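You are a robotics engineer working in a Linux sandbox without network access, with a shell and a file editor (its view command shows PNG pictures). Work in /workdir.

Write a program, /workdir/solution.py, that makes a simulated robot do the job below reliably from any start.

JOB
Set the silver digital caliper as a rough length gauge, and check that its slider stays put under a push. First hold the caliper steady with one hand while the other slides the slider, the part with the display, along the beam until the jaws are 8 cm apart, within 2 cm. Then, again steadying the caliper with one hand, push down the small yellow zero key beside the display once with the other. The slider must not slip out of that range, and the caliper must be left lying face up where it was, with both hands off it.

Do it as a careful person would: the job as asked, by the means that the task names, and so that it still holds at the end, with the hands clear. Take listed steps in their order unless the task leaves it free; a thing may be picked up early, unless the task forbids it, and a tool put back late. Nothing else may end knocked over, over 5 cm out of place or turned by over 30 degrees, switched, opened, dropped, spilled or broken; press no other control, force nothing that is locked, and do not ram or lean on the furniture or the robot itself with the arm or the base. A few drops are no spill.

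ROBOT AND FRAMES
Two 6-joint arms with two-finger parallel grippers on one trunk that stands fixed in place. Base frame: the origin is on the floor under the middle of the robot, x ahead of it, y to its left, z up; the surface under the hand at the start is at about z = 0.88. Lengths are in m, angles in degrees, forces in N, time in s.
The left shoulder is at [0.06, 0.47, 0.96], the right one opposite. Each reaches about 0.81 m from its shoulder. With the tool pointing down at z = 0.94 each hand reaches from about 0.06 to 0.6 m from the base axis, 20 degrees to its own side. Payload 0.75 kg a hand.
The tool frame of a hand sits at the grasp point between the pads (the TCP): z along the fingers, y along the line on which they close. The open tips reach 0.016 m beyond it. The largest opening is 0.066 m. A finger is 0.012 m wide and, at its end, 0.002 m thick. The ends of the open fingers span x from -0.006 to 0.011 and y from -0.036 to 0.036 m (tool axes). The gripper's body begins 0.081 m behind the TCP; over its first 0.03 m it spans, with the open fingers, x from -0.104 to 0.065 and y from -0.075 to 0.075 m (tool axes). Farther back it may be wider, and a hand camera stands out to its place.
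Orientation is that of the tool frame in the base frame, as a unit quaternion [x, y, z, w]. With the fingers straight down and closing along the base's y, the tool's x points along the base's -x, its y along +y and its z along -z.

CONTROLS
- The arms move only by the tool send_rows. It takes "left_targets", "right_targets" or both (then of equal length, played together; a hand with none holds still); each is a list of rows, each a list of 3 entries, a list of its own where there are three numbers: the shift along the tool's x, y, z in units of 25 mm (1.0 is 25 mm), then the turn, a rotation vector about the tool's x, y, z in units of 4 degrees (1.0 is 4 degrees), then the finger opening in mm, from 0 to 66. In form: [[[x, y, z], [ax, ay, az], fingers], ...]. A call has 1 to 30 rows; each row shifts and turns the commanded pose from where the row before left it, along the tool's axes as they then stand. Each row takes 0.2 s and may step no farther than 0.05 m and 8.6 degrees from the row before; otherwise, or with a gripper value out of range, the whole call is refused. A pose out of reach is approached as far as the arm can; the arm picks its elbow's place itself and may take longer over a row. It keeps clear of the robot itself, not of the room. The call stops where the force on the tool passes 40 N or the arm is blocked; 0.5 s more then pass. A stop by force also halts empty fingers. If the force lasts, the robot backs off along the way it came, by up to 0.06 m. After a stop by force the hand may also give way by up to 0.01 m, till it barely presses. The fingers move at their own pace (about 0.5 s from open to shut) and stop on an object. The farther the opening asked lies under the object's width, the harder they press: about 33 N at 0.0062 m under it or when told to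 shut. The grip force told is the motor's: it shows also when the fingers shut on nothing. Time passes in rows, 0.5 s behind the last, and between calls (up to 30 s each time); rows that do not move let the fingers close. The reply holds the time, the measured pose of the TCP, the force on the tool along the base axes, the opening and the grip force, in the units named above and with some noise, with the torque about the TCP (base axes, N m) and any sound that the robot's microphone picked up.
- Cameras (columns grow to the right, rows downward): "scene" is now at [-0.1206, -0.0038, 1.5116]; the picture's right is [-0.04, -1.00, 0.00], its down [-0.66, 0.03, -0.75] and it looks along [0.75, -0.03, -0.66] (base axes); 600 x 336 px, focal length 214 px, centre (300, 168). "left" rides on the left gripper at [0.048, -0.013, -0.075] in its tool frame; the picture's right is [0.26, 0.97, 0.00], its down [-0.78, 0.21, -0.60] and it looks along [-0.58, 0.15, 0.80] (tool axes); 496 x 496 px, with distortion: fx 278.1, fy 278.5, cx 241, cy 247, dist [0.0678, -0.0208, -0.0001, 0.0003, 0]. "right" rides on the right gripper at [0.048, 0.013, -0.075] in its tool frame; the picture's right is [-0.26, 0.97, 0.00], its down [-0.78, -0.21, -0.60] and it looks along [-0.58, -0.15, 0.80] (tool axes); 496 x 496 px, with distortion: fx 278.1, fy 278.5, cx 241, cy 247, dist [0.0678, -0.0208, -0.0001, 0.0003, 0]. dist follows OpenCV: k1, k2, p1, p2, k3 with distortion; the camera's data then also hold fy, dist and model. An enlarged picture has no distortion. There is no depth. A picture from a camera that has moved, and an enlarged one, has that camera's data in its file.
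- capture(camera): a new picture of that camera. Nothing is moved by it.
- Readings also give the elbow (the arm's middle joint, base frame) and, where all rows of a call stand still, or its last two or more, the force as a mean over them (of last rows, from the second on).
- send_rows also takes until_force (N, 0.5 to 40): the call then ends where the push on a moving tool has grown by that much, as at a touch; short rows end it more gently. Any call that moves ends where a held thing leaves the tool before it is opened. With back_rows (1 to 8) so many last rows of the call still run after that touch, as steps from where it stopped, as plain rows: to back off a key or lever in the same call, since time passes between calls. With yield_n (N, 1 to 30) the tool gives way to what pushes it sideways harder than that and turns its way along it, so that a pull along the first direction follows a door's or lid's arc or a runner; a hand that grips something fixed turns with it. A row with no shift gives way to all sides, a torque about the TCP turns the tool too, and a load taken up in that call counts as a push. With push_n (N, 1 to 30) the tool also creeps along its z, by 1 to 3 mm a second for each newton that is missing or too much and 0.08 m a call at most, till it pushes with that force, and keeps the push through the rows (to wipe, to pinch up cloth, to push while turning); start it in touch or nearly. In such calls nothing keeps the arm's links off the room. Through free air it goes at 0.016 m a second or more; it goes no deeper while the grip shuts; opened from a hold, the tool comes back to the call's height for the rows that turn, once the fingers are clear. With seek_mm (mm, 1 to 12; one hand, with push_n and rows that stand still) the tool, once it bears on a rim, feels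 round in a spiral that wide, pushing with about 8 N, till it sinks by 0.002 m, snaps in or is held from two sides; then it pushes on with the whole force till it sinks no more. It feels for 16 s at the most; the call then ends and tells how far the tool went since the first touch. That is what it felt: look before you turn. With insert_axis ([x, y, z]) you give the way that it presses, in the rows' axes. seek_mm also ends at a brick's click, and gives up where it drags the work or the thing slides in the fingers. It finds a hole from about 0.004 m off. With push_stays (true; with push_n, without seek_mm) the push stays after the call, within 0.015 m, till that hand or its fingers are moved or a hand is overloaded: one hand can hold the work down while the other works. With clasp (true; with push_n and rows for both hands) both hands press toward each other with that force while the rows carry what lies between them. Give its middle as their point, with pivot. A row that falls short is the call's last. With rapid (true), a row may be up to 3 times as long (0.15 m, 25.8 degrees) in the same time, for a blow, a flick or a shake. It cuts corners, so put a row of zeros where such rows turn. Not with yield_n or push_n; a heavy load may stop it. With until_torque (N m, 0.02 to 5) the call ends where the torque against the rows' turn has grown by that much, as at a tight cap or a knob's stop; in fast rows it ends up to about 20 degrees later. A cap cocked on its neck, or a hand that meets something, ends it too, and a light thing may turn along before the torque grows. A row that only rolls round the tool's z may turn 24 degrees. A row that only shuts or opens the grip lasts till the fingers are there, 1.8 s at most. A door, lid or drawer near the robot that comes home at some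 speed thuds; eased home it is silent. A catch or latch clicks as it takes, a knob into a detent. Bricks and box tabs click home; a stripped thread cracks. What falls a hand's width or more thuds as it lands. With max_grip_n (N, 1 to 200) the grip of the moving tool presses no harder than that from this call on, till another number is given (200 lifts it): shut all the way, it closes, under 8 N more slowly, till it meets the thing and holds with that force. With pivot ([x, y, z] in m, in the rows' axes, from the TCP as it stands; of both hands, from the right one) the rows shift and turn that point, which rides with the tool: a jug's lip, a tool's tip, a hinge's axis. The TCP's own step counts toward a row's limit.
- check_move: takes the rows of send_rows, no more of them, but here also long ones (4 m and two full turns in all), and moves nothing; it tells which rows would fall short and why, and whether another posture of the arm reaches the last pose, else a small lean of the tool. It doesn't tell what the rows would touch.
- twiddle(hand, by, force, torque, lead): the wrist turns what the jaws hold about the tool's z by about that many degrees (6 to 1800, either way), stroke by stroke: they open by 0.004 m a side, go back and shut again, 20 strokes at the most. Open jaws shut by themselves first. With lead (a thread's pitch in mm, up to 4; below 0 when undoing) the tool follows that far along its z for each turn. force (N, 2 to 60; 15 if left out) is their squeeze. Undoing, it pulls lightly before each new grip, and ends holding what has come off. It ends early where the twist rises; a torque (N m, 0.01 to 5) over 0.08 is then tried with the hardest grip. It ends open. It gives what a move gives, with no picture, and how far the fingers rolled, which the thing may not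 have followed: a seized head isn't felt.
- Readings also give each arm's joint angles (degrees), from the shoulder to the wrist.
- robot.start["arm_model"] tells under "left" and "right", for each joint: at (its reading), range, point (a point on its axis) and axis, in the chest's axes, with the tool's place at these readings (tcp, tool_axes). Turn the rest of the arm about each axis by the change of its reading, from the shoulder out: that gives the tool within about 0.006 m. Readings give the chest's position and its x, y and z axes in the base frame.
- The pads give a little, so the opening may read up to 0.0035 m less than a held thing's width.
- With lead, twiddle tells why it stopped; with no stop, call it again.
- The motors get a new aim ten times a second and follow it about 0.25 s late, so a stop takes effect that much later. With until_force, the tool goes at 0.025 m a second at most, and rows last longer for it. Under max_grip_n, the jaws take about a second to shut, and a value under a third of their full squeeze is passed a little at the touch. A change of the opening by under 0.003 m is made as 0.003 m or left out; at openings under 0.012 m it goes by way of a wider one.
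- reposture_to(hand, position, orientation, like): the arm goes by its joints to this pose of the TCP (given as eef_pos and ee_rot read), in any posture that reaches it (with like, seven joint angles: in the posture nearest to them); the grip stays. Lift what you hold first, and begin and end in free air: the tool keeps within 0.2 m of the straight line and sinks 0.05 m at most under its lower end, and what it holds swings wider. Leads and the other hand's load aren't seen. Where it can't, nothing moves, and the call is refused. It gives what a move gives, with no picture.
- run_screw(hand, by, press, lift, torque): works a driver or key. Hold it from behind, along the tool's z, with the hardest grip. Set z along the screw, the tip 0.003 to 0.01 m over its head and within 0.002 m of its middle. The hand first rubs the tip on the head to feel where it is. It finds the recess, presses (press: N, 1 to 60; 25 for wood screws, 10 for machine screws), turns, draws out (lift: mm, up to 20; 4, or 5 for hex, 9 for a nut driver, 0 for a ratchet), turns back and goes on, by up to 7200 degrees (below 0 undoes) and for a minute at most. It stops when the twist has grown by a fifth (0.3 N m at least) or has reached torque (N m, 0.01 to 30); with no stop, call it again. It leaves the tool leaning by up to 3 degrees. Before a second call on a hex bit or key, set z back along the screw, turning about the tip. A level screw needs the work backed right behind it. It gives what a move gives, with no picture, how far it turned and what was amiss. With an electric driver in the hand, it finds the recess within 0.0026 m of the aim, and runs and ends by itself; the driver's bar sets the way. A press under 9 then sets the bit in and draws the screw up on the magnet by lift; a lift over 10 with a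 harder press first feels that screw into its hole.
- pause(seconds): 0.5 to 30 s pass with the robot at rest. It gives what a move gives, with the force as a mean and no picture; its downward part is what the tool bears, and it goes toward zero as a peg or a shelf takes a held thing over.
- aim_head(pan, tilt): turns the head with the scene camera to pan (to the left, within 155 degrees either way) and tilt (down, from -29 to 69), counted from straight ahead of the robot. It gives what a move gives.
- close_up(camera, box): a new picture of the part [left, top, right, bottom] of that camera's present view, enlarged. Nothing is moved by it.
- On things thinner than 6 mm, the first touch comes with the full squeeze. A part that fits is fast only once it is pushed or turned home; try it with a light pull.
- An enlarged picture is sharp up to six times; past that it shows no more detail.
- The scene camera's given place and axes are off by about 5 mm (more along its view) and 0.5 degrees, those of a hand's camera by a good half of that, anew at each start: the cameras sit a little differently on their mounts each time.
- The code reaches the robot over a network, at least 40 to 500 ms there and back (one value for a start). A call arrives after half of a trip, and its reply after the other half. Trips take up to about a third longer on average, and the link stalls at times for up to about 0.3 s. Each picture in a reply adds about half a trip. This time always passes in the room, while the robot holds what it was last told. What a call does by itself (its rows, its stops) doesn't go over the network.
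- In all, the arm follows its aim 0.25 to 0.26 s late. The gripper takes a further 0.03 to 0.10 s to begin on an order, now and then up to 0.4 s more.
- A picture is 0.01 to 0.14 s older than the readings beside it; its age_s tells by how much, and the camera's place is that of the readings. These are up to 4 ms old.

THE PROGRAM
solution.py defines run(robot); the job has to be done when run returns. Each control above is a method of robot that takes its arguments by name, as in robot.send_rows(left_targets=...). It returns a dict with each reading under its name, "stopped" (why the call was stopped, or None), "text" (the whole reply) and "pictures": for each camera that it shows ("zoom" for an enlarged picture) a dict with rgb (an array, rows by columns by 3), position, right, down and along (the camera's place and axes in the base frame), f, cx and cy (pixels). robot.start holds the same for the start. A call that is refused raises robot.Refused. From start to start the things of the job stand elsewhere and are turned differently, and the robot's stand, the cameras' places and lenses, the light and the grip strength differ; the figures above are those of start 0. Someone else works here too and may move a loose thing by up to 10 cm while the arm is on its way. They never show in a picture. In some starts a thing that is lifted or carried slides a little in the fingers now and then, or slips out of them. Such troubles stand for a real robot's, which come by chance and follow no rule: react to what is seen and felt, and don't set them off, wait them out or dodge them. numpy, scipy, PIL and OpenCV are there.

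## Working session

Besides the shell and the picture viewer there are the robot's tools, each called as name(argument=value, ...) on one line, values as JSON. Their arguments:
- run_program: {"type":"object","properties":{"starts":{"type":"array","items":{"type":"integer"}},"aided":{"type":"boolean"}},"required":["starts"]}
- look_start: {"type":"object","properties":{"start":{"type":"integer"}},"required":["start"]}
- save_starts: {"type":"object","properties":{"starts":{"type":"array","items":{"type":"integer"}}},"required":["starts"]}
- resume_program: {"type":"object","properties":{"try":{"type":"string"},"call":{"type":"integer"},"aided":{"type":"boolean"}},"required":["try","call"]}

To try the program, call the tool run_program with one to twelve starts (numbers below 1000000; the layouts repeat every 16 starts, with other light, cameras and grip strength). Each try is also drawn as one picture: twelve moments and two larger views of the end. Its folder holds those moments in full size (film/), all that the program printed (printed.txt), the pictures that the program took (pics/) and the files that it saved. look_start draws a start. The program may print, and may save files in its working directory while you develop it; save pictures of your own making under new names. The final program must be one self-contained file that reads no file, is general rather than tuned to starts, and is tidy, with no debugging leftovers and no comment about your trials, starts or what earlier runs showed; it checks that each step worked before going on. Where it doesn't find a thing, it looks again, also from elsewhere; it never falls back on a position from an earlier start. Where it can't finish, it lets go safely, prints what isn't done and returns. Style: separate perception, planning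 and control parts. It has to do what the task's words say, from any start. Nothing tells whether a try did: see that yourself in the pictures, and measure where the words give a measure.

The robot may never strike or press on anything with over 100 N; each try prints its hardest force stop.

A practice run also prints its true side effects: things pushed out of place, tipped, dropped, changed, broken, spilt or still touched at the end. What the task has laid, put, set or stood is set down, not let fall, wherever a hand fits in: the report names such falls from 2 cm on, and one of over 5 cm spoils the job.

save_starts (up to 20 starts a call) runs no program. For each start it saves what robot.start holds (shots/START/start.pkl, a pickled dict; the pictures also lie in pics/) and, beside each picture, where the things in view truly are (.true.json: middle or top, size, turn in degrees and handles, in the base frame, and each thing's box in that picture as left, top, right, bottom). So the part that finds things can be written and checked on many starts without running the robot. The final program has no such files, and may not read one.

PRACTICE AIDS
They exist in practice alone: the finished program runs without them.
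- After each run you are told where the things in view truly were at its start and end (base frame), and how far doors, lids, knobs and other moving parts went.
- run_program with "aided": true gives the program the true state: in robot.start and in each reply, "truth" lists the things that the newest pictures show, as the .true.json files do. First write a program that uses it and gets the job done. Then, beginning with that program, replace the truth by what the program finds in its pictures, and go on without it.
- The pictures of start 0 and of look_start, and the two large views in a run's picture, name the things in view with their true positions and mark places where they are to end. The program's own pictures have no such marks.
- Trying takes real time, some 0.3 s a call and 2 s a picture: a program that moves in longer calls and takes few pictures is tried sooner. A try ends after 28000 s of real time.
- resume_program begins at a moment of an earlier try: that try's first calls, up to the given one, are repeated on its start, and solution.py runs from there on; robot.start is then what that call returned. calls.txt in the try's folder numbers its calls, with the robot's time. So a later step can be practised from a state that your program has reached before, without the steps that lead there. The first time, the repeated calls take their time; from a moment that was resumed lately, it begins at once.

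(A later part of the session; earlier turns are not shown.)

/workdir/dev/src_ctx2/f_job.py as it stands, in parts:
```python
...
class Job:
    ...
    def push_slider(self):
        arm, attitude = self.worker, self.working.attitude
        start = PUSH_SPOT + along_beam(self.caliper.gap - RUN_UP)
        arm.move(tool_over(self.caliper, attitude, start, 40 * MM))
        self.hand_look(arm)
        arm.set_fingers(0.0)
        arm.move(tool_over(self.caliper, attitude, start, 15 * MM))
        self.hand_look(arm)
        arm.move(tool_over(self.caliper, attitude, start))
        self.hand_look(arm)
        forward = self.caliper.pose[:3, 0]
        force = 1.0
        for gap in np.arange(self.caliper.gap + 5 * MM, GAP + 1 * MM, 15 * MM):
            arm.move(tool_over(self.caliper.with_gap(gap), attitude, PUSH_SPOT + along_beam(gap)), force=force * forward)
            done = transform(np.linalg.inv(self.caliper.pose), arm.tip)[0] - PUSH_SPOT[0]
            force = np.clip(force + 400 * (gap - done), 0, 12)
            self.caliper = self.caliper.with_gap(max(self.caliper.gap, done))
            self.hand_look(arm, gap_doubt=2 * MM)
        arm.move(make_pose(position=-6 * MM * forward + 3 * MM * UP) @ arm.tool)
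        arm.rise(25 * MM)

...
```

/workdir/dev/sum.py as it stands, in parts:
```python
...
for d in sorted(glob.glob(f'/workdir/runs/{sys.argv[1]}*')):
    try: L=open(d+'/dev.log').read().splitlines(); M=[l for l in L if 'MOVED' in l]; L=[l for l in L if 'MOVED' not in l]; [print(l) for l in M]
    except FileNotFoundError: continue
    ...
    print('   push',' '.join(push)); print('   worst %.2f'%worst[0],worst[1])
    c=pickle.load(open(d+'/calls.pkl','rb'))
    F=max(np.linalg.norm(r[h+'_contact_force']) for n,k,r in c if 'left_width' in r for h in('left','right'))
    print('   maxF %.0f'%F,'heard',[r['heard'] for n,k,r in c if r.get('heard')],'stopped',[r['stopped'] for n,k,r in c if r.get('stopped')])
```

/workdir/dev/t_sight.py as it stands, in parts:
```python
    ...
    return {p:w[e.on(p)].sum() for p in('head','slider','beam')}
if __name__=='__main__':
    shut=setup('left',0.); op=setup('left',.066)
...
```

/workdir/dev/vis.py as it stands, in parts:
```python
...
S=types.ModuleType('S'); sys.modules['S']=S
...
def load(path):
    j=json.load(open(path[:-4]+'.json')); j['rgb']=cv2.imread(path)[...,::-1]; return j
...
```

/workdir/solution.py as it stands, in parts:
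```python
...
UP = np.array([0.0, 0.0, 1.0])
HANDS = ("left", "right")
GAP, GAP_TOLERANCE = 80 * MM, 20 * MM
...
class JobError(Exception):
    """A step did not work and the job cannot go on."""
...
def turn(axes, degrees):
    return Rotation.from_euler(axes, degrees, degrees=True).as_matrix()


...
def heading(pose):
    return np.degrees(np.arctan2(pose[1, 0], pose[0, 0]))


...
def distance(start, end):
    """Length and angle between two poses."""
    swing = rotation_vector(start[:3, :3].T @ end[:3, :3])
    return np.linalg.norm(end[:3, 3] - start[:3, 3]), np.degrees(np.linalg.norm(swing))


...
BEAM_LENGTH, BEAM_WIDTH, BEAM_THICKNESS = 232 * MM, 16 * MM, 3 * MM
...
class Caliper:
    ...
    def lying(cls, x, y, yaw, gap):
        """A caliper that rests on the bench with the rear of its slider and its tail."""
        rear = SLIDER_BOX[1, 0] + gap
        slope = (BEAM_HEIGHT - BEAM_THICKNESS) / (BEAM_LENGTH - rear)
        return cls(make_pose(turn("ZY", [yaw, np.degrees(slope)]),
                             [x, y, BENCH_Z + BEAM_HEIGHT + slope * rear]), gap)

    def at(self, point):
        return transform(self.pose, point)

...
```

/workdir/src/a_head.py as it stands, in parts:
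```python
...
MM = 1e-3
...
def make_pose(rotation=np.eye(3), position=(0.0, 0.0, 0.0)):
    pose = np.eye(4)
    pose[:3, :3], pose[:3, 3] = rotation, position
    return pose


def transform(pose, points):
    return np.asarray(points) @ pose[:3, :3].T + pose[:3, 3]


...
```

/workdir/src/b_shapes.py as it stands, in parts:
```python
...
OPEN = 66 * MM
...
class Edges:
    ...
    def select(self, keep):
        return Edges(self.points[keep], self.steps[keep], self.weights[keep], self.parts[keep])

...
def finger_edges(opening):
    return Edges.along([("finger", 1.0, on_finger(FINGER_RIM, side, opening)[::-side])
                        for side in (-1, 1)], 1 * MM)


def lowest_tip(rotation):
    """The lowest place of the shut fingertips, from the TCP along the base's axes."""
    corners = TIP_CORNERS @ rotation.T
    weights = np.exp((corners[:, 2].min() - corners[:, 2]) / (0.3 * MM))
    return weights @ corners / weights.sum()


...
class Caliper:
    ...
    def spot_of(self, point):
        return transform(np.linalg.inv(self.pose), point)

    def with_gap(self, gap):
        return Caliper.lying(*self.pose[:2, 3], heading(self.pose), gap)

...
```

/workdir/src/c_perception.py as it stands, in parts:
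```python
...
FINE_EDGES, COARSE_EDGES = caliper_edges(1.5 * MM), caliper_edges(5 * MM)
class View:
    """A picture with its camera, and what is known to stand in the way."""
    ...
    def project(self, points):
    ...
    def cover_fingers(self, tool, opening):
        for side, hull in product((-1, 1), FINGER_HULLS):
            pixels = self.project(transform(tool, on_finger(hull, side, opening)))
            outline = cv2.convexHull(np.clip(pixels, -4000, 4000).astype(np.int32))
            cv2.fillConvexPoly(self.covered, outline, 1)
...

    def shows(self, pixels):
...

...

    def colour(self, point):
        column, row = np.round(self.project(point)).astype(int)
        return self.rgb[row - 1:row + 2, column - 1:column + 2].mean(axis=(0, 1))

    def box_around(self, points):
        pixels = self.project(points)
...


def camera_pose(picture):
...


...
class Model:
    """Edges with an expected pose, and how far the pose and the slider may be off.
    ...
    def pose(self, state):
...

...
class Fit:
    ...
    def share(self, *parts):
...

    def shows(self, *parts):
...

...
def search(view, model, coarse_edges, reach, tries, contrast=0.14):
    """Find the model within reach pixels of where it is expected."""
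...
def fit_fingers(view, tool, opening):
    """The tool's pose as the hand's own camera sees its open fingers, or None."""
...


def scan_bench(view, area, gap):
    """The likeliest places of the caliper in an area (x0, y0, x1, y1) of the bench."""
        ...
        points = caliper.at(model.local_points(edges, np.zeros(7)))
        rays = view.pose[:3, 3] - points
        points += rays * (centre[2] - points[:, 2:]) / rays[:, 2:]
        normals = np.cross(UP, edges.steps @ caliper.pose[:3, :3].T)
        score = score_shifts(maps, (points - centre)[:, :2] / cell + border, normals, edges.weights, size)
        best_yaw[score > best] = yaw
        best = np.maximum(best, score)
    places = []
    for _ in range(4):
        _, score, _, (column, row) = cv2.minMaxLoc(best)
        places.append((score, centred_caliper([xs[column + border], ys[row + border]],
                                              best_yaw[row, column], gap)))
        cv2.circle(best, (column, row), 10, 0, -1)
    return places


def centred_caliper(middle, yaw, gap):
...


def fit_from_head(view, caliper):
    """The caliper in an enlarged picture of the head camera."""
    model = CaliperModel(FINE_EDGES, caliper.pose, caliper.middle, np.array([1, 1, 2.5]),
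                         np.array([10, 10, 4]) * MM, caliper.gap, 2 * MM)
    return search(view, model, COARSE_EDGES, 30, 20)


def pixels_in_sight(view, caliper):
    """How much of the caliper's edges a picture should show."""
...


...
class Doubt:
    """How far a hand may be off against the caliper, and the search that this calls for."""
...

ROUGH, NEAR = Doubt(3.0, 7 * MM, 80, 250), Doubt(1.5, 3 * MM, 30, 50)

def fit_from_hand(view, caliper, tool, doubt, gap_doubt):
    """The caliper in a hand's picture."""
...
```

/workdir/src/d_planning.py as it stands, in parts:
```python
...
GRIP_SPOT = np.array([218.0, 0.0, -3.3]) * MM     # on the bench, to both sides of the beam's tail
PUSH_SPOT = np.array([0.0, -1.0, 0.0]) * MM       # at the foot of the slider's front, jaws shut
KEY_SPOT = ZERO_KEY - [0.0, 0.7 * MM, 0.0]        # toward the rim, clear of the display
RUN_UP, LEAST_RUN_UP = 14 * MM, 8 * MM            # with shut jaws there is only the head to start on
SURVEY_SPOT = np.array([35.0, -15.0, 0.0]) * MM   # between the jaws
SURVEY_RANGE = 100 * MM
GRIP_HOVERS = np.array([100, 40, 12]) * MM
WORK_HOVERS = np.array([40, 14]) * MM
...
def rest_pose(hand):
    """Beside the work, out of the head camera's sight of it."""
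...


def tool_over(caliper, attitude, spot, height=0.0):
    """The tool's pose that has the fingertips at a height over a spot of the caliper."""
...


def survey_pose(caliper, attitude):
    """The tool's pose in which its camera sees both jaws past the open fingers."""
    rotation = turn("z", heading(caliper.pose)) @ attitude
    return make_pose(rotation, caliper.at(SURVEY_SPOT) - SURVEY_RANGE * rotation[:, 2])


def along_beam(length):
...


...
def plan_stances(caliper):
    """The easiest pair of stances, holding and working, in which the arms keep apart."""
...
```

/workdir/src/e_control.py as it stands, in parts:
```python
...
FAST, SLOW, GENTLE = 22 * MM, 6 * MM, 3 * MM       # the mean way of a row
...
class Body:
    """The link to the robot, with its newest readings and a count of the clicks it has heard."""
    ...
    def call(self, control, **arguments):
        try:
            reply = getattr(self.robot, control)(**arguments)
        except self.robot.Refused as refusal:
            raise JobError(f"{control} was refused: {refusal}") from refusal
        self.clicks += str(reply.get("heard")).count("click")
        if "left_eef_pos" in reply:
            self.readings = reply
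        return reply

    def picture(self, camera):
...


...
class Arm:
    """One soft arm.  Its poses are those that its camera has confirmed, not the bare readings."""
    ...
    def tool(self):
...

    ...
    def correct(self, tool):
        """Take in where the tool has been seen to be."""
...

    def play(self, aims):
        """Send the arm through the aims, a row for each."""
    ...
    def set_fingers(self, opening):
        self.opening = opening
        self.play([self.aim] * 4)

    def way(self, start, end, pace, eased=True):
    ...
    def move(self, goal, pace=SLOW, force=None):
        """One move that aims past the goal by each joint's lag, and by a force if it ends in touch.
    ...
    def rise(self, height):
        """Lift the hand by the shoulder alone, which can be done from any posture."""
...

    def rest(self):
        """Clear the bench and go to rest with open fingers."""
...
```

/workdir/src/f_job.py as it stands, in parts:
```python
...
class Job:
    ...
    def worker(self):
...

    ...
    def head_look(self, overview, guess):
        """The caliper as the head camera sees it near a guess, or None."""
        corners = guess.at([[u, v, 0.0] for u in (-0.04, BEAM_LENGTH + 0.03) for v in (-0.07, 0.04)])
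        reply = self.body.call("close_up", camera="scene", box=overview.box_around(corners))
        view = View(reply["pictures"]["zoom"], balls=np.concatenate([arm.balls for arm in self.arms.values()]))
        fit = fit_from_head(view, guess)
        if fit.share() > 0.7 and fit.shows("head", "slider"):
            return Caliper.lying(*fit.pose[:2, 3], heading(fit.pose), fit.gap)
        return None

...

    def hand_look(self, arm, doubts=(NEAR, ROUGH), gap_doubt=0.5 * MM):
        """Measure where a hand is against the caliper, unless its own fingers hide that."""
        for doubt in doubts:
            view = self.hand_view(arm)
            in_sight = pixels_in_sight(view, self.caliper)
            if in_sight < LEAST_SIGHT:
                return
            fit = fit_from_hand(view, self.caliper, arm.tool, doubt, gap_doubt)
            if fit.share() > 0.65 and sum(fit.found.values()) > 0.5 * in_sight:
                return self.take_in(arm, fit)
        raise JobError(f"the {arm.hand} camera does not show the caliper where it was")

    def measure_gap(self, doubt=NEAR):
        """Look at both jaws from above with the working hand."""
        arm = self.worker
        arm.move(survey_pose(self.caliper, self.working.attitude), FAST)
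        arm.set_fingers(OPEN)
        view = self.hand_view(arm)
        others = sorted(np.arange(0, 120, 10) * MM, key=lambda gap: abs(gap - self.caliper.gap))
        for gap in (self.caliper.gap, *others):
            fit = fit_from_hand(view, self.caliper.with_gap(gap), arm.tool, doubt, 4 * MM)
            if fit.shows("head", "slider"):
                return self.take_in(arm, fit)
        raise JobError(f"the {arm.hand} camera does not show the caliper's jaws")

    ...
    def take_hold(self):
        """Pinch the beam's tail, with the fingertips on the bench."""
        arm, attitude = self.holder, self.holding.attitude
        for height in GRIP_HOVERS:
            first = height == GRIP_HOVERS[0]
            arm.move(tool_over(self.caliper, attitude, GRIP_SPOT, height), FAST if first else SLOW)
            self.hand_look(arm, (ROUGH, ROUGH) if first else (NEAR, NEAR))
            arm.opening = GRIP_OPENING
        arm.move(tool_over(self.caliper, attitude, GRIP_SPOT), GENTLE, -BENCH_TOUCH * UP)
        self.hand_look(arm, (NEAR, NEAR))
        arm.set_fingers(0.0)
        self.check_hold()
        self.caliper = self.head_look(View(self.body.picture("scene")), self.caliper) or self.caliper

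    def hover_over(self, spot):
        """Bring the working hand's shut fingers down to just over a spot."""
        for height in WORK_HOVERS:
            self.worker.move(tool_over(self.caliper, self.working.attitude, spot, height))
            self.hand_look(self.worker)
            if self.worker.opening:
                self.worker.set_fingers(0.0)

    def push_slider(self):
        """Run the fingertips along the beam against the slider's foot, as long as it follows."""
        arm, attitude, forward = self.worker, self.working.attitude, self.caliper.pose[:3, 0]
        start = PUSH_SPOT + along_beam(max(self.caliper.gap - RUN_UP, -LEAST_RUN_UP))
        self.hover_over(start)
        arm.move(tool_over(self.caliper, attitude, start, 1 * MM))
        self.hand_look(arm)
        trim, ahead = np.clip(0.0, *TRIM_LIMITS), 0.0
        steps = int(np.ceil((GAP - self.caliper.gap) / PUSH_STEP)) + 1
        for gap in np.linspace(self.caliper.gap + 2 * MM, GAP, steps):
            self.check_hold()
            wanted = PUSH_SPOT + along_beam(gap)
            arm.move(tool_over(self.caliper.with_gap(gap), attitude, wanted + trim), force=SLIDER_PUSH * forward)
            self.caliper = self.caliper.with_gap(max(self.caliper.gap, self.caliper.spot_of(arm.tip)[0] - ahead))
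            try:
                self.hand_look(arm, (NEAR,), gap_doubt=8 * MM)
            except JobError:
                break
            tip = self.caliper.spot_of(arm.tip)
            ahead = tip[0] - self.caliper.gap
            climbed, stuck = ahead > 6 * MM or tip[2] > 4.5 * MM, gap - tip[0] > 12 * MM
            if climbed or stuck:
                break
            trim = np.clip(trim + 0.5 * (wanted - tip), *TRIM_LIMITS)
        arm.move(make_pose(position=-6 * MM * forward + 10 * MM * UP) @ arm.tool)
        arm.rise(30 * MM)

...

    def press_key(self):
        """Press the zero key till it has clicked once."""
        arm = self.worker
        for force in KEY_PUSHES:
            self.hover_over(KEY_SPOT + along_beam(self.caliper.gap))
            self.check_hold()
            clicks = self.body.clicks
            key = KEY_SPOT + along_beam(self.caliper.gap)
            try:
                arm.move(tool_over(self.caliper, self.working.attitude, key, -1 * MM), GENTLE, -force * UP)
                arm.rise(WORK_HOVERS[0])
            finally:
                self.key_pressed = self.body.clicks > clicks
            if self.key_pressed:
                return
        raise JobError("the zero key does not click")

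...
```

View /workdir/m1.png

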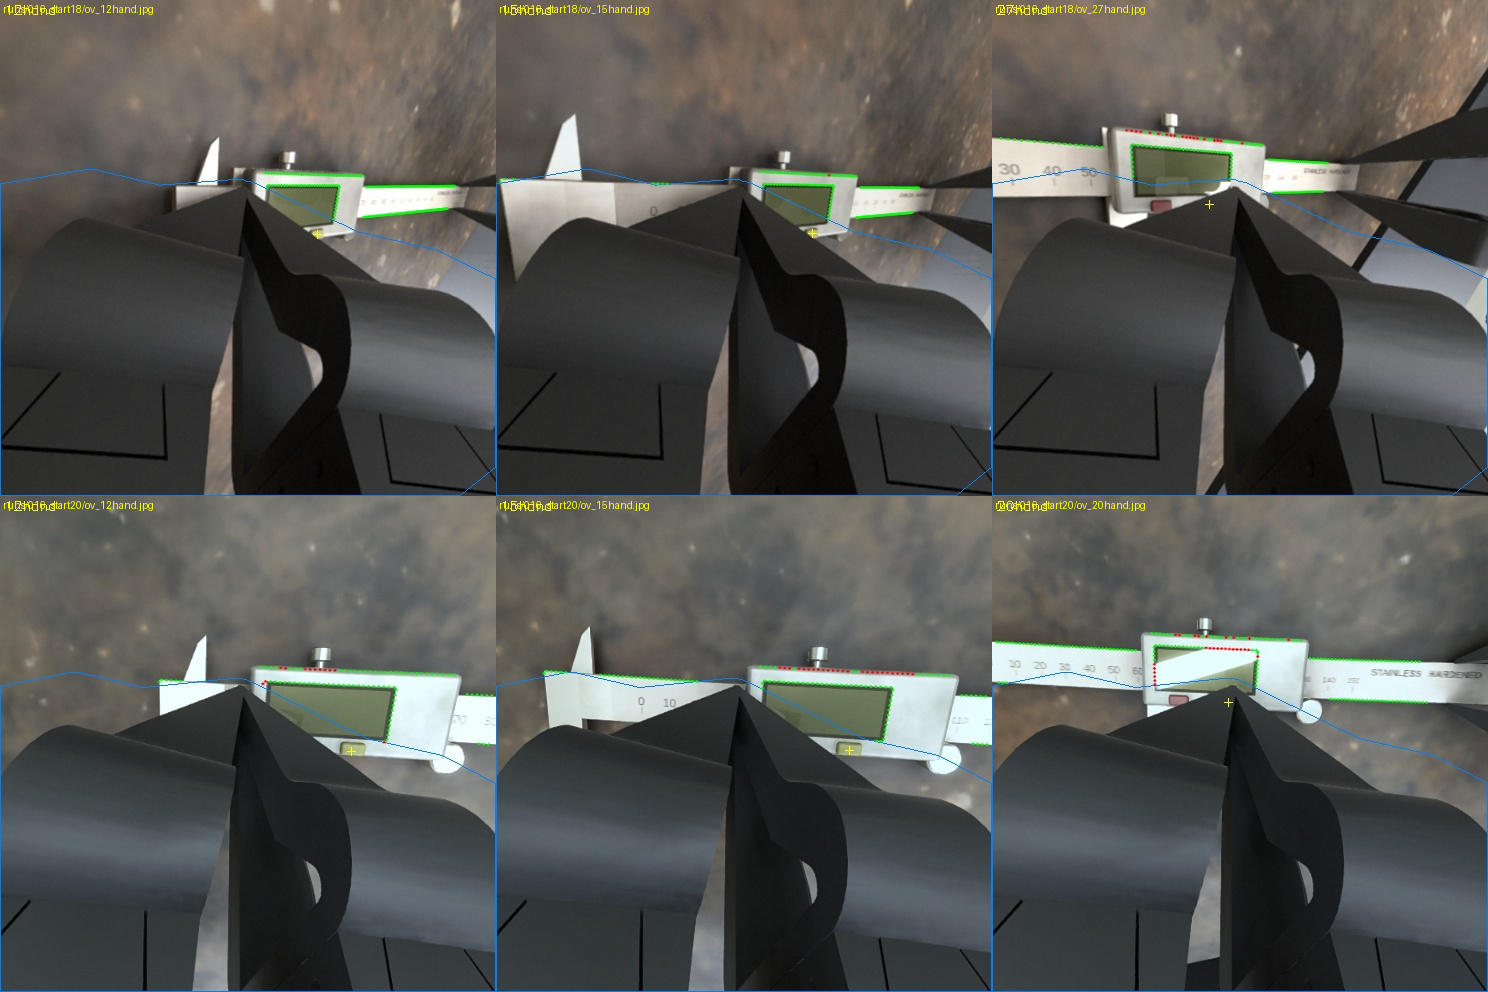

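```bash
cd /workdir && cat > dev/replay.py <<'E'
from vis import *
import re,os
from scipy.spatial.transform import Rotation as Rot
def looks(d):
    calls=pickle.load(open(d+'/calls.pkl','rb'))
    pics=sorted(p for p in glob.glob(d+'/pics/*.png') if not os.path.basename(p).startswith('000'))
    idx=[i for i,c in enumerate(calls) if c[0] in('capture','close_up')]
    assert len(pics)==len(idx),(len(pics),len(idx))
    pic=dict(zip(idx,pics)); L=[l for l in open(d+'/dev.log').read().splitlines() if 'MOVED' not in l]; st=None; out=[]
    for i,l in enumerate(L):
        if l.startswith('=='): st=l.split()[1]
        m=re.search(r'LOOK(\d+) hand',l)
        if not m: continue
        vw,cp,cg,a,k,fp,fg,call,w=pickle.load(open(f'{d}/fit_{m.group(1)}.pkl','rb'))
        hand=calls[call-1][1]['camera']; r=next(c[2] for c in calls[call-1::-1] if 'left_width' in c[2])
        reading=S.make_pose(Rot.from_quat(r[hand+'_ee_rot']).as_matrix(),r[hand+'_eef_pos'])
        out.append(dict(n=int(m.group(1)),step=st,hand=hand,pic=pic[call-1],reading=reading,tool=a[0],mount=np.linalg.inv(a[0])@vw['pose'],balls=vw['balls']-[0,0,0,S.SIGHT_MARGIN],cal=S.Caliper(cp,cg),doubt=a[1],gd=a[2],width=max(0,r[hand+'_width']),touch='push 2' in L[i-1],fitgap=fg,line=l))
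    return out
def replay(d,shut,hand='left'):
    tw=sh=None; res=[]
    for k in looks(d):
        if k['hand']!=hand: continue
        R=k['reading']; tool=k['tool'] if tw is None or k['step']=='measure_gap' else S.make_pose(tw@R[:3,:3],R[:3,3]+sh)
        v=S.View(load(k['pic']),tool@k['mount'],k['balls']); v.cover_fingers(tool,k['width'])
        f=S.fit_from_hand(v,k['cal'],tool,shut if k['width']<.01 else S.Doubt(**k['doubt']),k['gd'])
        c=k['cal'].with_gap(f.gap); T=c.pose@np.linalg.inv(f.pose)@tool
        tw,sh=T[:3,:3]@R[:3,:3].T,T[:3,3]-R[:3,3]
        tip=c.spot_of(T[:3,3]+S.lowest_tip(T[:3,:3]))*1e3
        res.append((k,f,tip))
    return res
if __name__=='__main__':
  for d in sorted(glob.glob('/workdir/runs/016*'))+['/workdir/runs/015_start19','/workdir/runs/015_start22']:
    print(d[-11:])
    for t,s in((1.5,3),(.7,1),(.3,.5),(.01,.01)):
        r=replay(d,S.Doubt(t,s*1e-3,30,4))
        print('  ',t,s,'z',np.array([tip[2] for k,f,tip in r if k['touch']]).round(1),'key',[(tip-[f.gap*1e3,0,0]).round(1).tolist() for k,f,tip in r if k['step']=='press_key'][-1:])
E
python dev/replay.py
```

```text
016_start18
   1.5 3 z [2.1 2.3 2.6 2.9 2.9 2.8 2.8 1.9 2.6 2.2] key [[34.7, -10.5, 24.0]]
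   0.7 1 z [0.9 1.  1.  1.2 1.  0.7 0.6 0.9 1.1 0.5] key [[34.7, -10.5, 24.0]]
   0.3 0.5 z [0.6 0.7 0.7 1.  0.7 0.4 0.3 0.8 1.1 0.3] key [[34.7, -10.5, 24.1]]
   0.01 0.01 z [0.6 0.7 0.7 1.  0.7 0.5 0.4 1.  1.3 0.6] key [[34.7, -10.7, 24.3]]
016_start20
   1.5 3 z [-1.3 -3.4 -1.9 -6.4 -7.3 -4.7 -7.5] key [[36.4, -12.7, 21.1]]
   0.7 1 z [-0.2 -0.4 -0.3 -0.4 -0.3 -0.2 -0.3] key [[36.4, -12.5, 21.8]]
   0.3 0.5 z [ 0.  -0.1 -0.  -0.2 -0.3 -0.   0. ] key [[36.5, -12.5, 22.5]]
   0.01 0.01 z [0.4 0.4 0.5 0.3 0.2 0.3 0.6] key [[36.6, -12.5, 22.9]]
016_start23
   1.5 3 z [0.4 0.2 0.6 0.7 0.6] key [[35.0, -9.4, 25.2]]
   0.7 1 z [0.8 1.2 1.  1.2 1.1] key [[35.1, -9.5, 25.2]]
   0.3 0.5 z [1.2 1.6 1.4 1.7 1.6] key [[35.1, -9.6, 25.2]]
   0.01 0.01 z [1.4 1.8 1.7 2.2 2.2] key [[35.1, -10.0, 25.3]]
016_start30
   1.5 3 z [0.2 0.4 0.7 1.  0.5 0. ] key [[34.2, -10.9, 27.5]]
   0.7 1 z [0.1 0.3 0.6 0.9 0.6 0.4] key [[34.4, -10.9, 27.0]]
   0.3 0.5 z [0.1 0.2 0.6 1.  0.8 0.6] key [[34.5, -10.9, 26.9]]
   0.01 0.01 z [0.7 0.7 0.8 1.1 1.2 1. ] key [[34.6, -11.1, 26.8]]
015_start19
   1.5 3 z [-0.9 -0.5  0.4  0.1  0.4  2.6  5.5] key [[34.0, -11.8, 21.5]]
   0.7 1 z [0.5 1.2 2.4 2.1 2.6 4.8 7.3] key [[33.9, -11.6, 21.8]]
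   0.3 0.5 z [0.8 1.6 2.9 2.7 3.2 5.4 7.9] key [[33.9, -11.6, 21.9]]
   0.01 0.01 z [0.2 0.8 2.  1.8 2.5 4.5 6.9] key [[33.8, -11.7, 22.0]]
015_start22
   1.5 3 z [ 0.   0.4 -0.6  0.7  1.3 -2.1 -2.8 -1.   0.9] key [[35.4, -11.7, 21.8]]
   0.7 1 z [ 1.1  2.1  1.9  3.8  4.8 -1.1 -1.1  1.5  3.8] key [[35.0, -11.5, 22.5]]
   0.3 0.5 z [ 1.2  2.3  2.2  4.2  5.4 -1.1 -1.   1.7  4.1] key [[34.9, -11.5, 22.7]]
   0.01 0.01 z [ 1.6  2.7  2.7  4.9  6.2 -1.  -0.6  2.3  4.9] key [[34.9, -10.9, 22.8]]
```

```bash
cd /workdir && python - <<'E'
def sub(path, old, new):
    s=open(path).read(); assert s.count(old)==1,(path,old,s.count(old)); open(path,'w').write(s.replace(old,new))
sub('src/c_perception.py','ROUGH, NEAR = Doubt(3.0, 7 * MM, 80, 250), Doubt(1.5, 3 * MM, 30, 50)','''ROUGH = Doubt(3.0, 7 * MM, 80, 250)       # at a hand's first look
NEAR = Doubt(1.5, 3 * MM, 30, 50)         # after a long move
CLOSE = Doubt(0.4, 0.6 * MM, 30, 20)      # after a short one''')
p='src/f_job.py'
sub(p,'def hand_look(self, arm, doubts=(NEAR, ROUGH), gap_doubt=0.5 * MM):','def hand_look(self, arm, *doubts, gap_doubt=0.5 * MM):')
sub(p,'self.hand_look(arm, (ROUGH, ROUGH) if first else (NEAR, NEAR))','self.hand_look(arm, *[ROUGH if first else NEAR] * 2)')
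sub(p,'self.hand_look(arm, (NEAR, NEAR))','self.hand_look(arm, CLOSE, NEAR)')
sub(p,'''        for height in WORK_HOVERS:
            self.worker.move(tool_over(self.caliper, self.working.attitude, spot, height))
            self.hand_look(self.worker)
            if self.worker.opening:
                self.worker.set_fingers(0.0)
''','''        arm, attitude = self.worker, self.working.attitude
        arm.move(tool_over(self.caliper, attitude, spot, WORK_HOVERS[0]))
        if not arm.opening:
            arm.set_fingers(OPEN)
        self.hand_look(arm, NEAR, ROUGH)
        arm.set_fingers(0.0)
        arm.move(tool_over(self.caliper, attitude, spot, WORK_HOVERS[1]))
        self.hand_look(arm, CLOSE, NEAR)
''')
sub(p,'''start, 1 * MM))
        self.hand_look(arm)''','''start, 1 * MM))
        self.hand_look(arm, CLOSE, NEAR)''')
sub(p,'self.hand_look(arm, (NEAR,), gap_doubt=8 * MM)','self.hand_look(arm, CLOSE, gap_doubt=5 * MM)')
sub('src/d_planning.py','[0.0, 0.7 * MM, 0.0] ','[0.0, 1.2 * MM, 0.0] ')
E
./build.sh; cat > dev/t_mount2.py <<'E'
from vis import *
from scipy.spatial.transform import Rotation as Rot
for d in sorted(glob.glob('/workdir/runs/01[256]_*')):
    s=int(d.split('start')[1]); calls=pickle.load(open(d+'/calls.pkl','rb')); o=''
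    for h in S.HANDS:
        ps=sorted(glob.glob(f'{d}/pics/*_{h}.png'))[:2]
        r=next(c[2] for c in calls if c[0]=='aim_head'); reading=S.make_pose(Rot.from_quat(r[h+'_ee_rot']).as_matrix(),r[h+'_eef_pos'])
        mount=np.linalg.inv(reading)@S.camera_pose(load(ps[1])); F=[]
        for p in ps:
            v=S.View(load(p),mount,channel=np.max); e=S.finger_edges(.066); m=S.Model(e,np.eye(4),v.pose[:3,3],.3,.003)
            f=S.search(v,m,e.select(slice(None,None,2)),30,8,contrast=.08); F.append(f)
        t=[S.transform(f.pose,[0,0,.016])*1e3 for f in F]
        o+=f' {h[0]} {F[0].share():.2f} {F[1].share():.2f} {(t[0]-[0,0,16]).round(1)} d{(t[1]-t[0]).round(1)}'
    print(s,o)
E
python dev/t_mount2.py
```

```text
1140 solution.py
11  l 0.95 1.00 [ 2.1 -3.5  2.6] d[-0.  -0.   0.1] r 1.00 1.00 [-3.5  2.8  2. ] d[ 0. -0.  0.]
13  l 1.00 1.00 [ 2.1 -1.   0.4] d[-0.  -0.   0.1] r 0.98 1.00 [-2.2  1.2  1.4] d[ 0. -0.  0.]
15  l 0.98 1.00 [-1.7  2.5  1.5] d[ 0.  0. -0.] r 0.92 0.95 [ 2.   3.9 -1.6] d[-0.  -0.  -0.1]
3  l 1.00 1.00 [ 2.3 -0.8 -2. ] d[ 0. -0. -0.] r 1.00 1.00 [-1.9  0.4  3.7] d[ 0.  0. -0.]
18  l 0.98 1.00 [ 0.6 -0.8 -0.5] d[-0.  -0.  -0.1] r 0.99 0.93 [ 3.  -5.  -2.1] d[-0.  -0.   0.1]
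19  l 1.00 1.00 [-0.2 -1.2  1.6] d[ 0.   0.  -0.1] r 0.98 1.00 [2.6 2.4 1.9] d[-0. -0.  0.]
20  l 1.00 1.00 [ 0.8 -2.  -3.4] d[-0.  -0.   0.1] r 1.00 0.88 [-2.2 -1.2  3.6] d[-0.1  0.   0.1]
22  l 0.95 1.00 [ 0.5 -0.  -0.4] d[0.  0.  0.1] r 1.00 1.00 [-0.8 -0.9  2.2] d[0. 0. 0.]
18  l 0.98 1.00 [ 0.6 -0.8 -0.5] d[-0.  -0.  -0.1] r 0.99 0.93 [ 3.  -5.  -2.1] d[-0.  -0.   0.1]
20  l 1.00 1.00 [ 0.8 -2.  -3.4] d[-0.  -0.   0.1] r 1.00 0.88 [-2.2 -1.2  3.6] d[-0.1  0.   0.1]
23  l 0.92 1.00 [-4.6  1.6  6.7] d[-0.  0.  0.] r 1.00 0.83 [1.  0.8 2.7] d[-0.1  0.   0. ]
30  l 1.00 1.00 [-2.2  0.  -0. ] d[-0. -0.  0.] r 1.00 1.00 [0.5 0.7 2.9] d[ 0.   0.  -0.1]
```

```bash
cd /workdir && cat > src/f_job.py <<'E'

# ============================================================================= job

WORK_AREA = (0.15, -0.4, 0.66, 0.4)
HEAD_VIEWS = ((0, 50), (25, 45), (-25, 45), (0, 62))      # pan and tilt
LEAST_SIGHT = 90                                          # pixels of edge
GRIP_OPENING = 36 * MM
BENCH_TOUCH, SLIDER_PUSH = 3.0, 2.0                       # N
PUSH_STEP = 14 * MM
TRIM_LIMITS = np.array([[-5, -4, -5], [6, 4, -2]]) * MM   # they keep the tips down on the beam
KEY_TRIES = ((6.0, 0.0), (8.0, -1.5 * MM), (10.0, 1.5 * MM))    # force, and shift across the beam
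ATTEMPTS = 5


def likely_gaps(gap, step):
    """The given gap, then others from the nearest to the farthest."""
    return [gap, *sorted(np.arange(0.0, GAP + 2 * GAP_TOLERANCE, step), key=lambda other: abs(other - gap))]


class Job:
    def __init__(self, robot):
        self.body = Body(robot)
        self.arms = {hand: Arm(self.body, hand) for hand in HANDS}
        self.caliper = self.holding = self.working = None
        self.cameras_measured = self.key_pressed = False

    @property
    def holder(self):
        return self.arms[self.holding.hand] if self.holding else None

    @property
    def worker(self):
        return self.arms[self.working.hand]

    @property
    def gap_is_set(self):
        return bool(self.caliper) and abs(self.caliper.gap - GAP) < GAP_TOLERANCE

    # ---- looking

    def measure_camera(self, arm):
        """Find how a hand's camera sits, by the open fingers in its picture."""
        for roll in (0, 40, -40):
            arm.move(rest_pose(arm.hand) @ make_pose(turn("z", roll)), FAST)
            view = View(self.body.picture(arm.hand), arm.mount, channel=np.max)
            fit = fit_fingers(view, np.eye(4), arm.width)
            if fit:
                arm.mount = np.linalg.inv(fit.pose) @ view.pose
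                return
        raise JobError(f"the {arm.hand} camera does not show its fingers")

    def head_look(self, overview, guess):
        """The caliper as the head camera sees it near a guess, or None."""
        corners = guess.at([[u, v, 0.0] for u in (-0.04, BEAM_LENGTH + 0.03) for v in (-0.07, 0.04)])
        reply = self.body.call("close_up", camera="scene", box=overview.box_around(corners))
        view = View(reply["pictures"]["zoom"], balls=np.concatenate([arm.balls for arm in self.arms.values()]))
        fit = fit_from_head(view, guess)
        if fit.share() > 0.7 and fit.shows("head", "slider"):
            return Caliper.lying(*fit.pose[:2, 3], heading(fit.pose), fit.gap)
        return None

    def find_caliper(self):
        for pan, tilt in HEAD_VIEWS:
            self.body.call("aim_head", pan=pan, tilt=tilt)
            overview = View(self.body.picture("scene"))
            for gap in likely_gaps(self.caliper.gap if self.caliper else 0.0, 20 * MM):
                for guess in scan_bench(overview, WORK_AREA, gap):
                    caliper = self.head_look(overview, guess)
                    if caliper:
                        self.caliper = caliper
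                        return
        raise JobError("no caliper is to be seen")

    def hand_view(self, arm):
        other = self.worker if arm is self.holder else self.holder
        view = View(self.body.picture(arm.hand), arm.tool @ arm.mount, other.balls)
        view.cover_fingers(arm.tool, arm.width)
        return view

    def take_in(self, arm, fit):
        self.caliper = self.caliper.with_gap(fit.gap)
        arm.correct(self.caliper.pose @ np.linalg.inv(fit.pose) @ arm.tool)

    def glance(self, arm, doubt, parts=(), gap_doubt=0.5 * MM):
        """Measure where a hand is against the caliper, if its camera shows enough of that."""
        view = self.hand_view(arm)
        in_sight = pixels_in_sight(view, self.caliper)
        if in_sight < LEAST_SIGHT:
            return False
        fit = fit_from_hand(view, self.caliper, arm.tool, doubt, gap_doubt)
        seen = fit.share() > 0.55 and fit.shows(*parts) and sum(fit.found.values()) > 0.45 * in_sight
        if seen:
            self.take_in(arm, fit)
        return seen

    def hand_look(self, arm, doubt, parts=()):
        if not (self.glance(arm, doubt, parts) or self.glance(arm, doubt, parts)):
            raise JobError(f"the {arm.hand} camera does not show the caliper where it was")

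    def measure_gap(self, doubt=NEAR):
        """Look at both jaws from above with the working hand."""
        arm = self.worker
        for survey_range in SURVEY_RANGES:
            arm.move(survey_pose(self.caliper, self.working.attitude, survey_range), FAST)
            arm.set_fingers(OPEN)
            view = self.hand_view(arm)
            for gap in likely_gaps(self.caliper.gap, 10 * MM):
                fit = fit_from_hand(view, self.caliper.with_gap(gap), arm.tool, doubt, 4 * MM)
                if fit.shows("head", "slider"):
                    self.take_in(arm, fit)
                    return
        raise JobError(f"the {arm.hand} camera does not show the caliper's jaws")

    def check_hold(self):
        if abs(self.holder.width - BEAM_WIDTH) > 4.5 * MM:
            raise JobError("the beam is not between the holding fingers")

    def check_gap(self):
        if not self.gap_is_set:
            raise JobError(f"the jaws are {self.caliper.gap / MM:.0f} mm apart")

    # ---- the steps

    def take_hold(self):
        """Pinch the beam's tail, with the fingertips on the bench."""
        arm, attitude = self.holder, self.holding.attitude
        for height, pace, doubt in zip(GRIP_HOVERS, (FAST, SLOW, SLOW), (ROUGH, NEAR, NEAR)):
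            arm.move(tool_over(self.caliper, attitude, GRIP_SPOT, height), pace)
            self.hand_look(arm, doubt, ("beam", "tail"))
            arm.opening = GRIP_OPENING
        arm.move(tool_over(self.caliper, attitude, GRIP_SPOT), GENTLE, -BENCH_TOUCH * UP)
        self.hand_look(arm, NEAR, ("beam", "tail"))
        if np.linalg.norm(self.caliper.spot_of(arm.tip) - GRIP_SPOT) > 7 * MM:
            raise JobError("the holding fingers did not come down beside the beam")
        arm.set_fingers(0.0)
        self.check_hold()
        planned = self.caliper
        self.caliper = self.head_look(View(self.body.picture("scene")), planned) or planned
        length, angle = distance(planned.pose, self.caliper.pose)
        if length > 20 * MM or angle > 6:
            raise JobError("the caliper has been moved")

    def hover_over(self, spot):
        """Bring the working hand's shut fingers down to just over a spot."""
        arm, attitude = self.worker, self.working.attitude
        arm.move(tool_over(self.caliper, attitude, spot, WORK_HOVERS[0]))
        arm.set_fingers(OPEN)
        self.hand_look(arm, NEAR)
        arm.set_fingers(0.0)
        arm.move(tool_over(self.caliper, attitude, spot, WORK_HOVERS[1]))
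        self.glance(arm, CLOSE)

    def push_slider(self):
        """Run the fingertips along the beam against the slider's foot, as long as it follows."""
        arm, attitude, forward = self.worker, self.working.attitude, self.caliper.pose[:3, 0]
        start = PUSH_SPOT + along_beam(max(self.caliper.gap - RUN_UP, -LEAST_RUN_UP))
        self.hover_over(start)
        arm.move(tool_over(self.caliper, attitude, start, 1 * MM))
        self.glance(arm, CLOSE)
        trim, ahead = np.clip(0.0, *TRIM_LIMITS), 0.0
        steps = int(np.ceil((GAP - self.caliper.gap) / PUSH_STEP)) + 1
        for gap in np.linspace(self.caliper.gap + 2 * MM, GAP, steps):
            self.check_hold()
            wanted = PUSH_SPOT + along_beam(gap)
            arm.move(tool_over(self.caliper.with_gap(gap), attitude, wanted + trim), force=SLIDER_PUSH * forward)
            self.caliper = self.caliper.with_gap(max(self.caliper.gap, self.caliper.spot_of(arm.tip)[0] - ahead))
            self.glance(arm, CLOSE, gap_doubt=5 * MM)
            tip = self.caliper.spot_of(arm.tip)
            ahead = tip[0] - self.caliper.gap
            climbed, stuck = ahead > 6 * MM or tip[2] > 5 * MM, gap - tip[0] > 12 * MM
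            if climbed or stuck:
                break
            trim = np.clip(trim + 0.5 * (wanted - tip), *TRIM_LIMITS)
        arm.move(make_pose(position=-6 * MM * forward + 10 * MM * UP) @ arm.tool)
        arm.rise(30 * MM)

    def set_gap(self):
        self.measure_gap(ROUGH)
        for _ in range(3):
            if self.caliper.gap < GAP - GAP_TOLERANCE / 2:
                self.push_slider()
                self.measure_gap()
        self.check_gap()

    def press_key(self):
        """Press the zero key; try again only if it has not clicked."""
        arm = self.worker
        for force, shift in KEY_TRIES:
            spot = KEY_SPOT + [0.0, shift, 0.0]
            self.hover_over(spot + along_beam(self.caliper.gap))
            self.check_hold()
            key, clicks = spot + along_beam(self.caliper.gap), self.body.clicks
            try:
                arm.move(tool_over(self.caliper, self.working.attitude, key, -1 * MM), GENTLE, -force * UP)
                arm.rise(WORK_HOVERS[0])
            finally:
                self.key_pressed = self.body.clicks > clicks
            if self.key_pressed:
                return
        raise JobError("the zero key does not click")

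    def let_go(self):
        """Take both hands off the caliper and to rest, the holding one last."""
        for arm in sorted(self.arms.values(), key=lambda arm: arm is self.holder):
            for _ in range(3):
                try:
                    if arm is self.holder and not arm.opening:
                        arm.set_fingers(GRIP_OPENING)
                    arm.rest()
                    break
                except JobError as error:
                    print(f"While letting go, {error}.")

    def attempt(self):
        """Do what is left of the job, from the arms at rest to the arms at rest."""
        if not self.cameras_measured:
            for arm in self.arms.values():
                self.measure_camera(arm)
            self.cameras_measured = True
        self.find_caliper()
        if not self.key_pressed:
            self.holding, self.working = plan_stances(self.caliper)
            self.take_hold()
            self.set_gap()
            self.press_key()
            self.measure_gap()
            self.check_gap()
            self.let_go()
            self.find_caliper()
        self.check_gap()

    def do(self):
        for _ in range(ATTEMPTS):
            try:
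                self.attempt()
                print(f"Done: the zero key is pressed and the jaws stay {self.caliper.gap / MM:.0f} mm apart.")
                return
            except JobError as error:
                print(f"Letting go, because {error}.")
                self.let_go()
        print("Not done:", "the check of the gap after the press." if self.key_pressed else
              "pressing the zero key." if self.gap_is_set else "setting the gap and pressing the zero key.")


def run(robot):
    Job(robot).do()
E
python - <<'E'
def sub(path, old, new):
    s=open(path).read(); assert s.count(old)==1,(path,old,s.count(old)); open(path,'w').write(s.replace(old,new))
p='/workdir/src/d_planning.py'
sub(p,'SURVEY_RANGE = 100 * MM','SURVEY_RANGES = np.array([100, 80]) * MM')
sub(p,'def survey_pose(caliper, attitude):','def survey_pose(caliper, attitude, survey_range=SURVEY_RANGES[0]):')
sub(p,'- SURVEY_RANGE * rotation','- survey_range * rotation')
p='/workdir/src/c_perception.py'
sub(p,'''    for _ in range(4):
        _, score, _, (column, row) = cv2.minMaxLoc(best)
        places.append((score, centred_caliper([xs[column + border], ys[row + border]],
                                              best_yaw[row, column], gap)))
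''','''    for _ in range(2):
        column, row = cv2.minMaxLoc(best)[3]
        places.append(centred_caliper([xs[column + border], ys[row + border]], best_yaw[row, column], gap))
''')
sub(p,'''np.array([10, 10, 4]) * MM, caliper.gap, 2 * MM)
    return search(view, model, COARSE_EDGES, 30, 20)''','''np.array([10, 10, 4]) * MM, caliper.gap, 4 * MM)
    return search(view, model, COARSE_EDGES, 30, 40)''')
sub(p,'''
    def colour(self, point):
        column, row = np.round(self.project(point)).astype(int)
        return self.rgb[row - 1:row + 2, column - 1:column + 2].mean(axis=(0, 1))
''','')
sub('/workdir/src/e_control.py','''        self.opening = opening
        self.play([self.aim] * 4)
''','''        if opening != self.opening:
            self.opening = opening
            self.play([self.aim] * 4)
''')
E
./build.sh; grep -n "wrap(\|blend(\|\.doubt\b" solution.py | head
```

```text
1156 solution.py
60:def wrap(degrees):
64:def blend(start, end, share):
```

run_program(starts=[24], aided=true)

```text
start 24: the program ran to its end; ended at 112 s after 65 calls; force stops 0; side effects: none; picture: runs/017_start24/film.png
truly, at the start (base frame, m): digital caliper middle [0.407, 0.002, 0.884], turned -79.0 degrees; caliper slider middle [0.403, 0.079, 0.889], slid to -0.0 (shut 0.0, open 0.15); caliper power key middle [0.391, 0.094, 0.897], slid to -0.0 (shut 0.0, open 0.001); aluminium block middle [0.54, 0.245, 0.895], turned -90.0 degrees; steel block middle [0.545, 0.16, 0.89], turned -90.0 degrees; vise knob middle [0.57, 0.36, 0.913], turned to -0.0 degrees (shut 0.0, open 360.0); brass block middle [0.63, 0.255, 0.892], turned -90.0 degrees; grinder switch middle [0.636, -0.025, 0.905], turned to -12.0 degrees (shut -12.0, open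 12.0); short clamp bolt middle [0.592, -0.284, 0.891], turned 77.0 degrees; flange nut middle [0.589, -0.3, 0.89], turned 77.0 degrees; short bolt's clamp plate middle [0.61, -0.268, 0.892], slid to 0.011 (shut 0.0, open 0.066)
truly, at the end (base frame, m): digital caliper middle [0.409, 0.002, 0.885], turned -80.0 degrees; caliper slider middle [0.42, 0.001, 0.888], slid to 0.0799 (shut 0.0, open 0.15); caliper zero key middle [0.412, -0.003, 0.896], slid to -0.0 (shut 0.0, open 0.001); aluminium block middle [0.54, 0.245, 0.895], turned -90.0 degrees; vise knob middle [0.57, 0.36, 0.913], turned to -0.0 degrees (shut 0.0, open 360.0); steel block middle [0.545, 0.16, 0.89], turned -90.0 degrees; flange nut middle [0.589, -0.3, 0.89], turned 77.0 degrees; caliper power key middle [0.408, 0.016, 0.896], slid to -0.0 (shut 0.0, open 0.001); short clamp bolt middle [0.592, -0.284, 0.891], turned 77.0 degrees; vise jaw middle [0.57, 0.49, 0.913], slid to -0.0 (shut -0.04, open 0.044); short bolt's clamp plate middle [0.61, -0.268, 0.892], slid to 0.011 (shut 0.0, open 0.066); caliper lock screw middle [0.439, 0.013, 0.885], turned to 0.0 degrees (shut 0.0, open 180.0); drill vise middle [0.57, 0.49, 0.903], turned -90.0 degrees; brass block middle [0.63, 0.255, 0.892], turned -90.0 degrees
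truly, parts that move: caliper slider slides from 0 (shut) to 150 (open) mm: -0 at the start, -0 to 79.9 on the way, 79.9 at the end; caliper power key slides from 0 (shut) to 1 (open) mm: -0 at the start, -0 to -0 on the way, -0 at the end; vise knob turns from 0 (shut) to 360 (open) degrees: -0 at the start, -0 to -0 on the way, -0 at the end; grinder switch turns from -12 (shut) to 12 (open) degrees: -12 at the start, -12 to -12 on the way, -12 at the end; short bolt's clamp plate slides from 0 (shut) to 66 (open) mm: 11 at the start, 11 to 11 on the way, 11 at the end; vise jaw slides from -40 (shut) to 44 (open) mm: -0 at the start, -0 to -0 on the way, -0 at the end; caliper zero key slides from 0 (shut) to 1 (open) mm: -0 at the start, -0 to 1 on the way, -0 at the end; pink grinding wheel turns from 0 (shut) to 360 (open) degrees: -0 at the start, -0 to -0 on the way, -0 at the end
Done: the zero key is pressed and the jaws stay 80 mm apart.
```

```bash
cd /workdir && python dev/sum.py 017
```

```text
## 017_start24 PLAN right [180. -25.  -0.] 0.4 [ 90. -12. -20.] 0.2 find take meas push meas pres meas let_ find
   press err [-0.8 -1.1  0.1]
   push -1/0/1.1 -1/-1/0.3 -1/-1/-0.2 -1/-0/-0.2 -1/-1/0.1 -0/-1/-0.5 -0/-0/-0.6
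   worst 0.70 LOOK20 hand b130/130 h0/0 s138/252 t0/0 st [ 0.1 -0.4  0.3  0.6 -0.   0.2  0.1] gap 79.5 tip [114.7 -12.6  22.
   maxF 25 heard ['click'] stopped []
```

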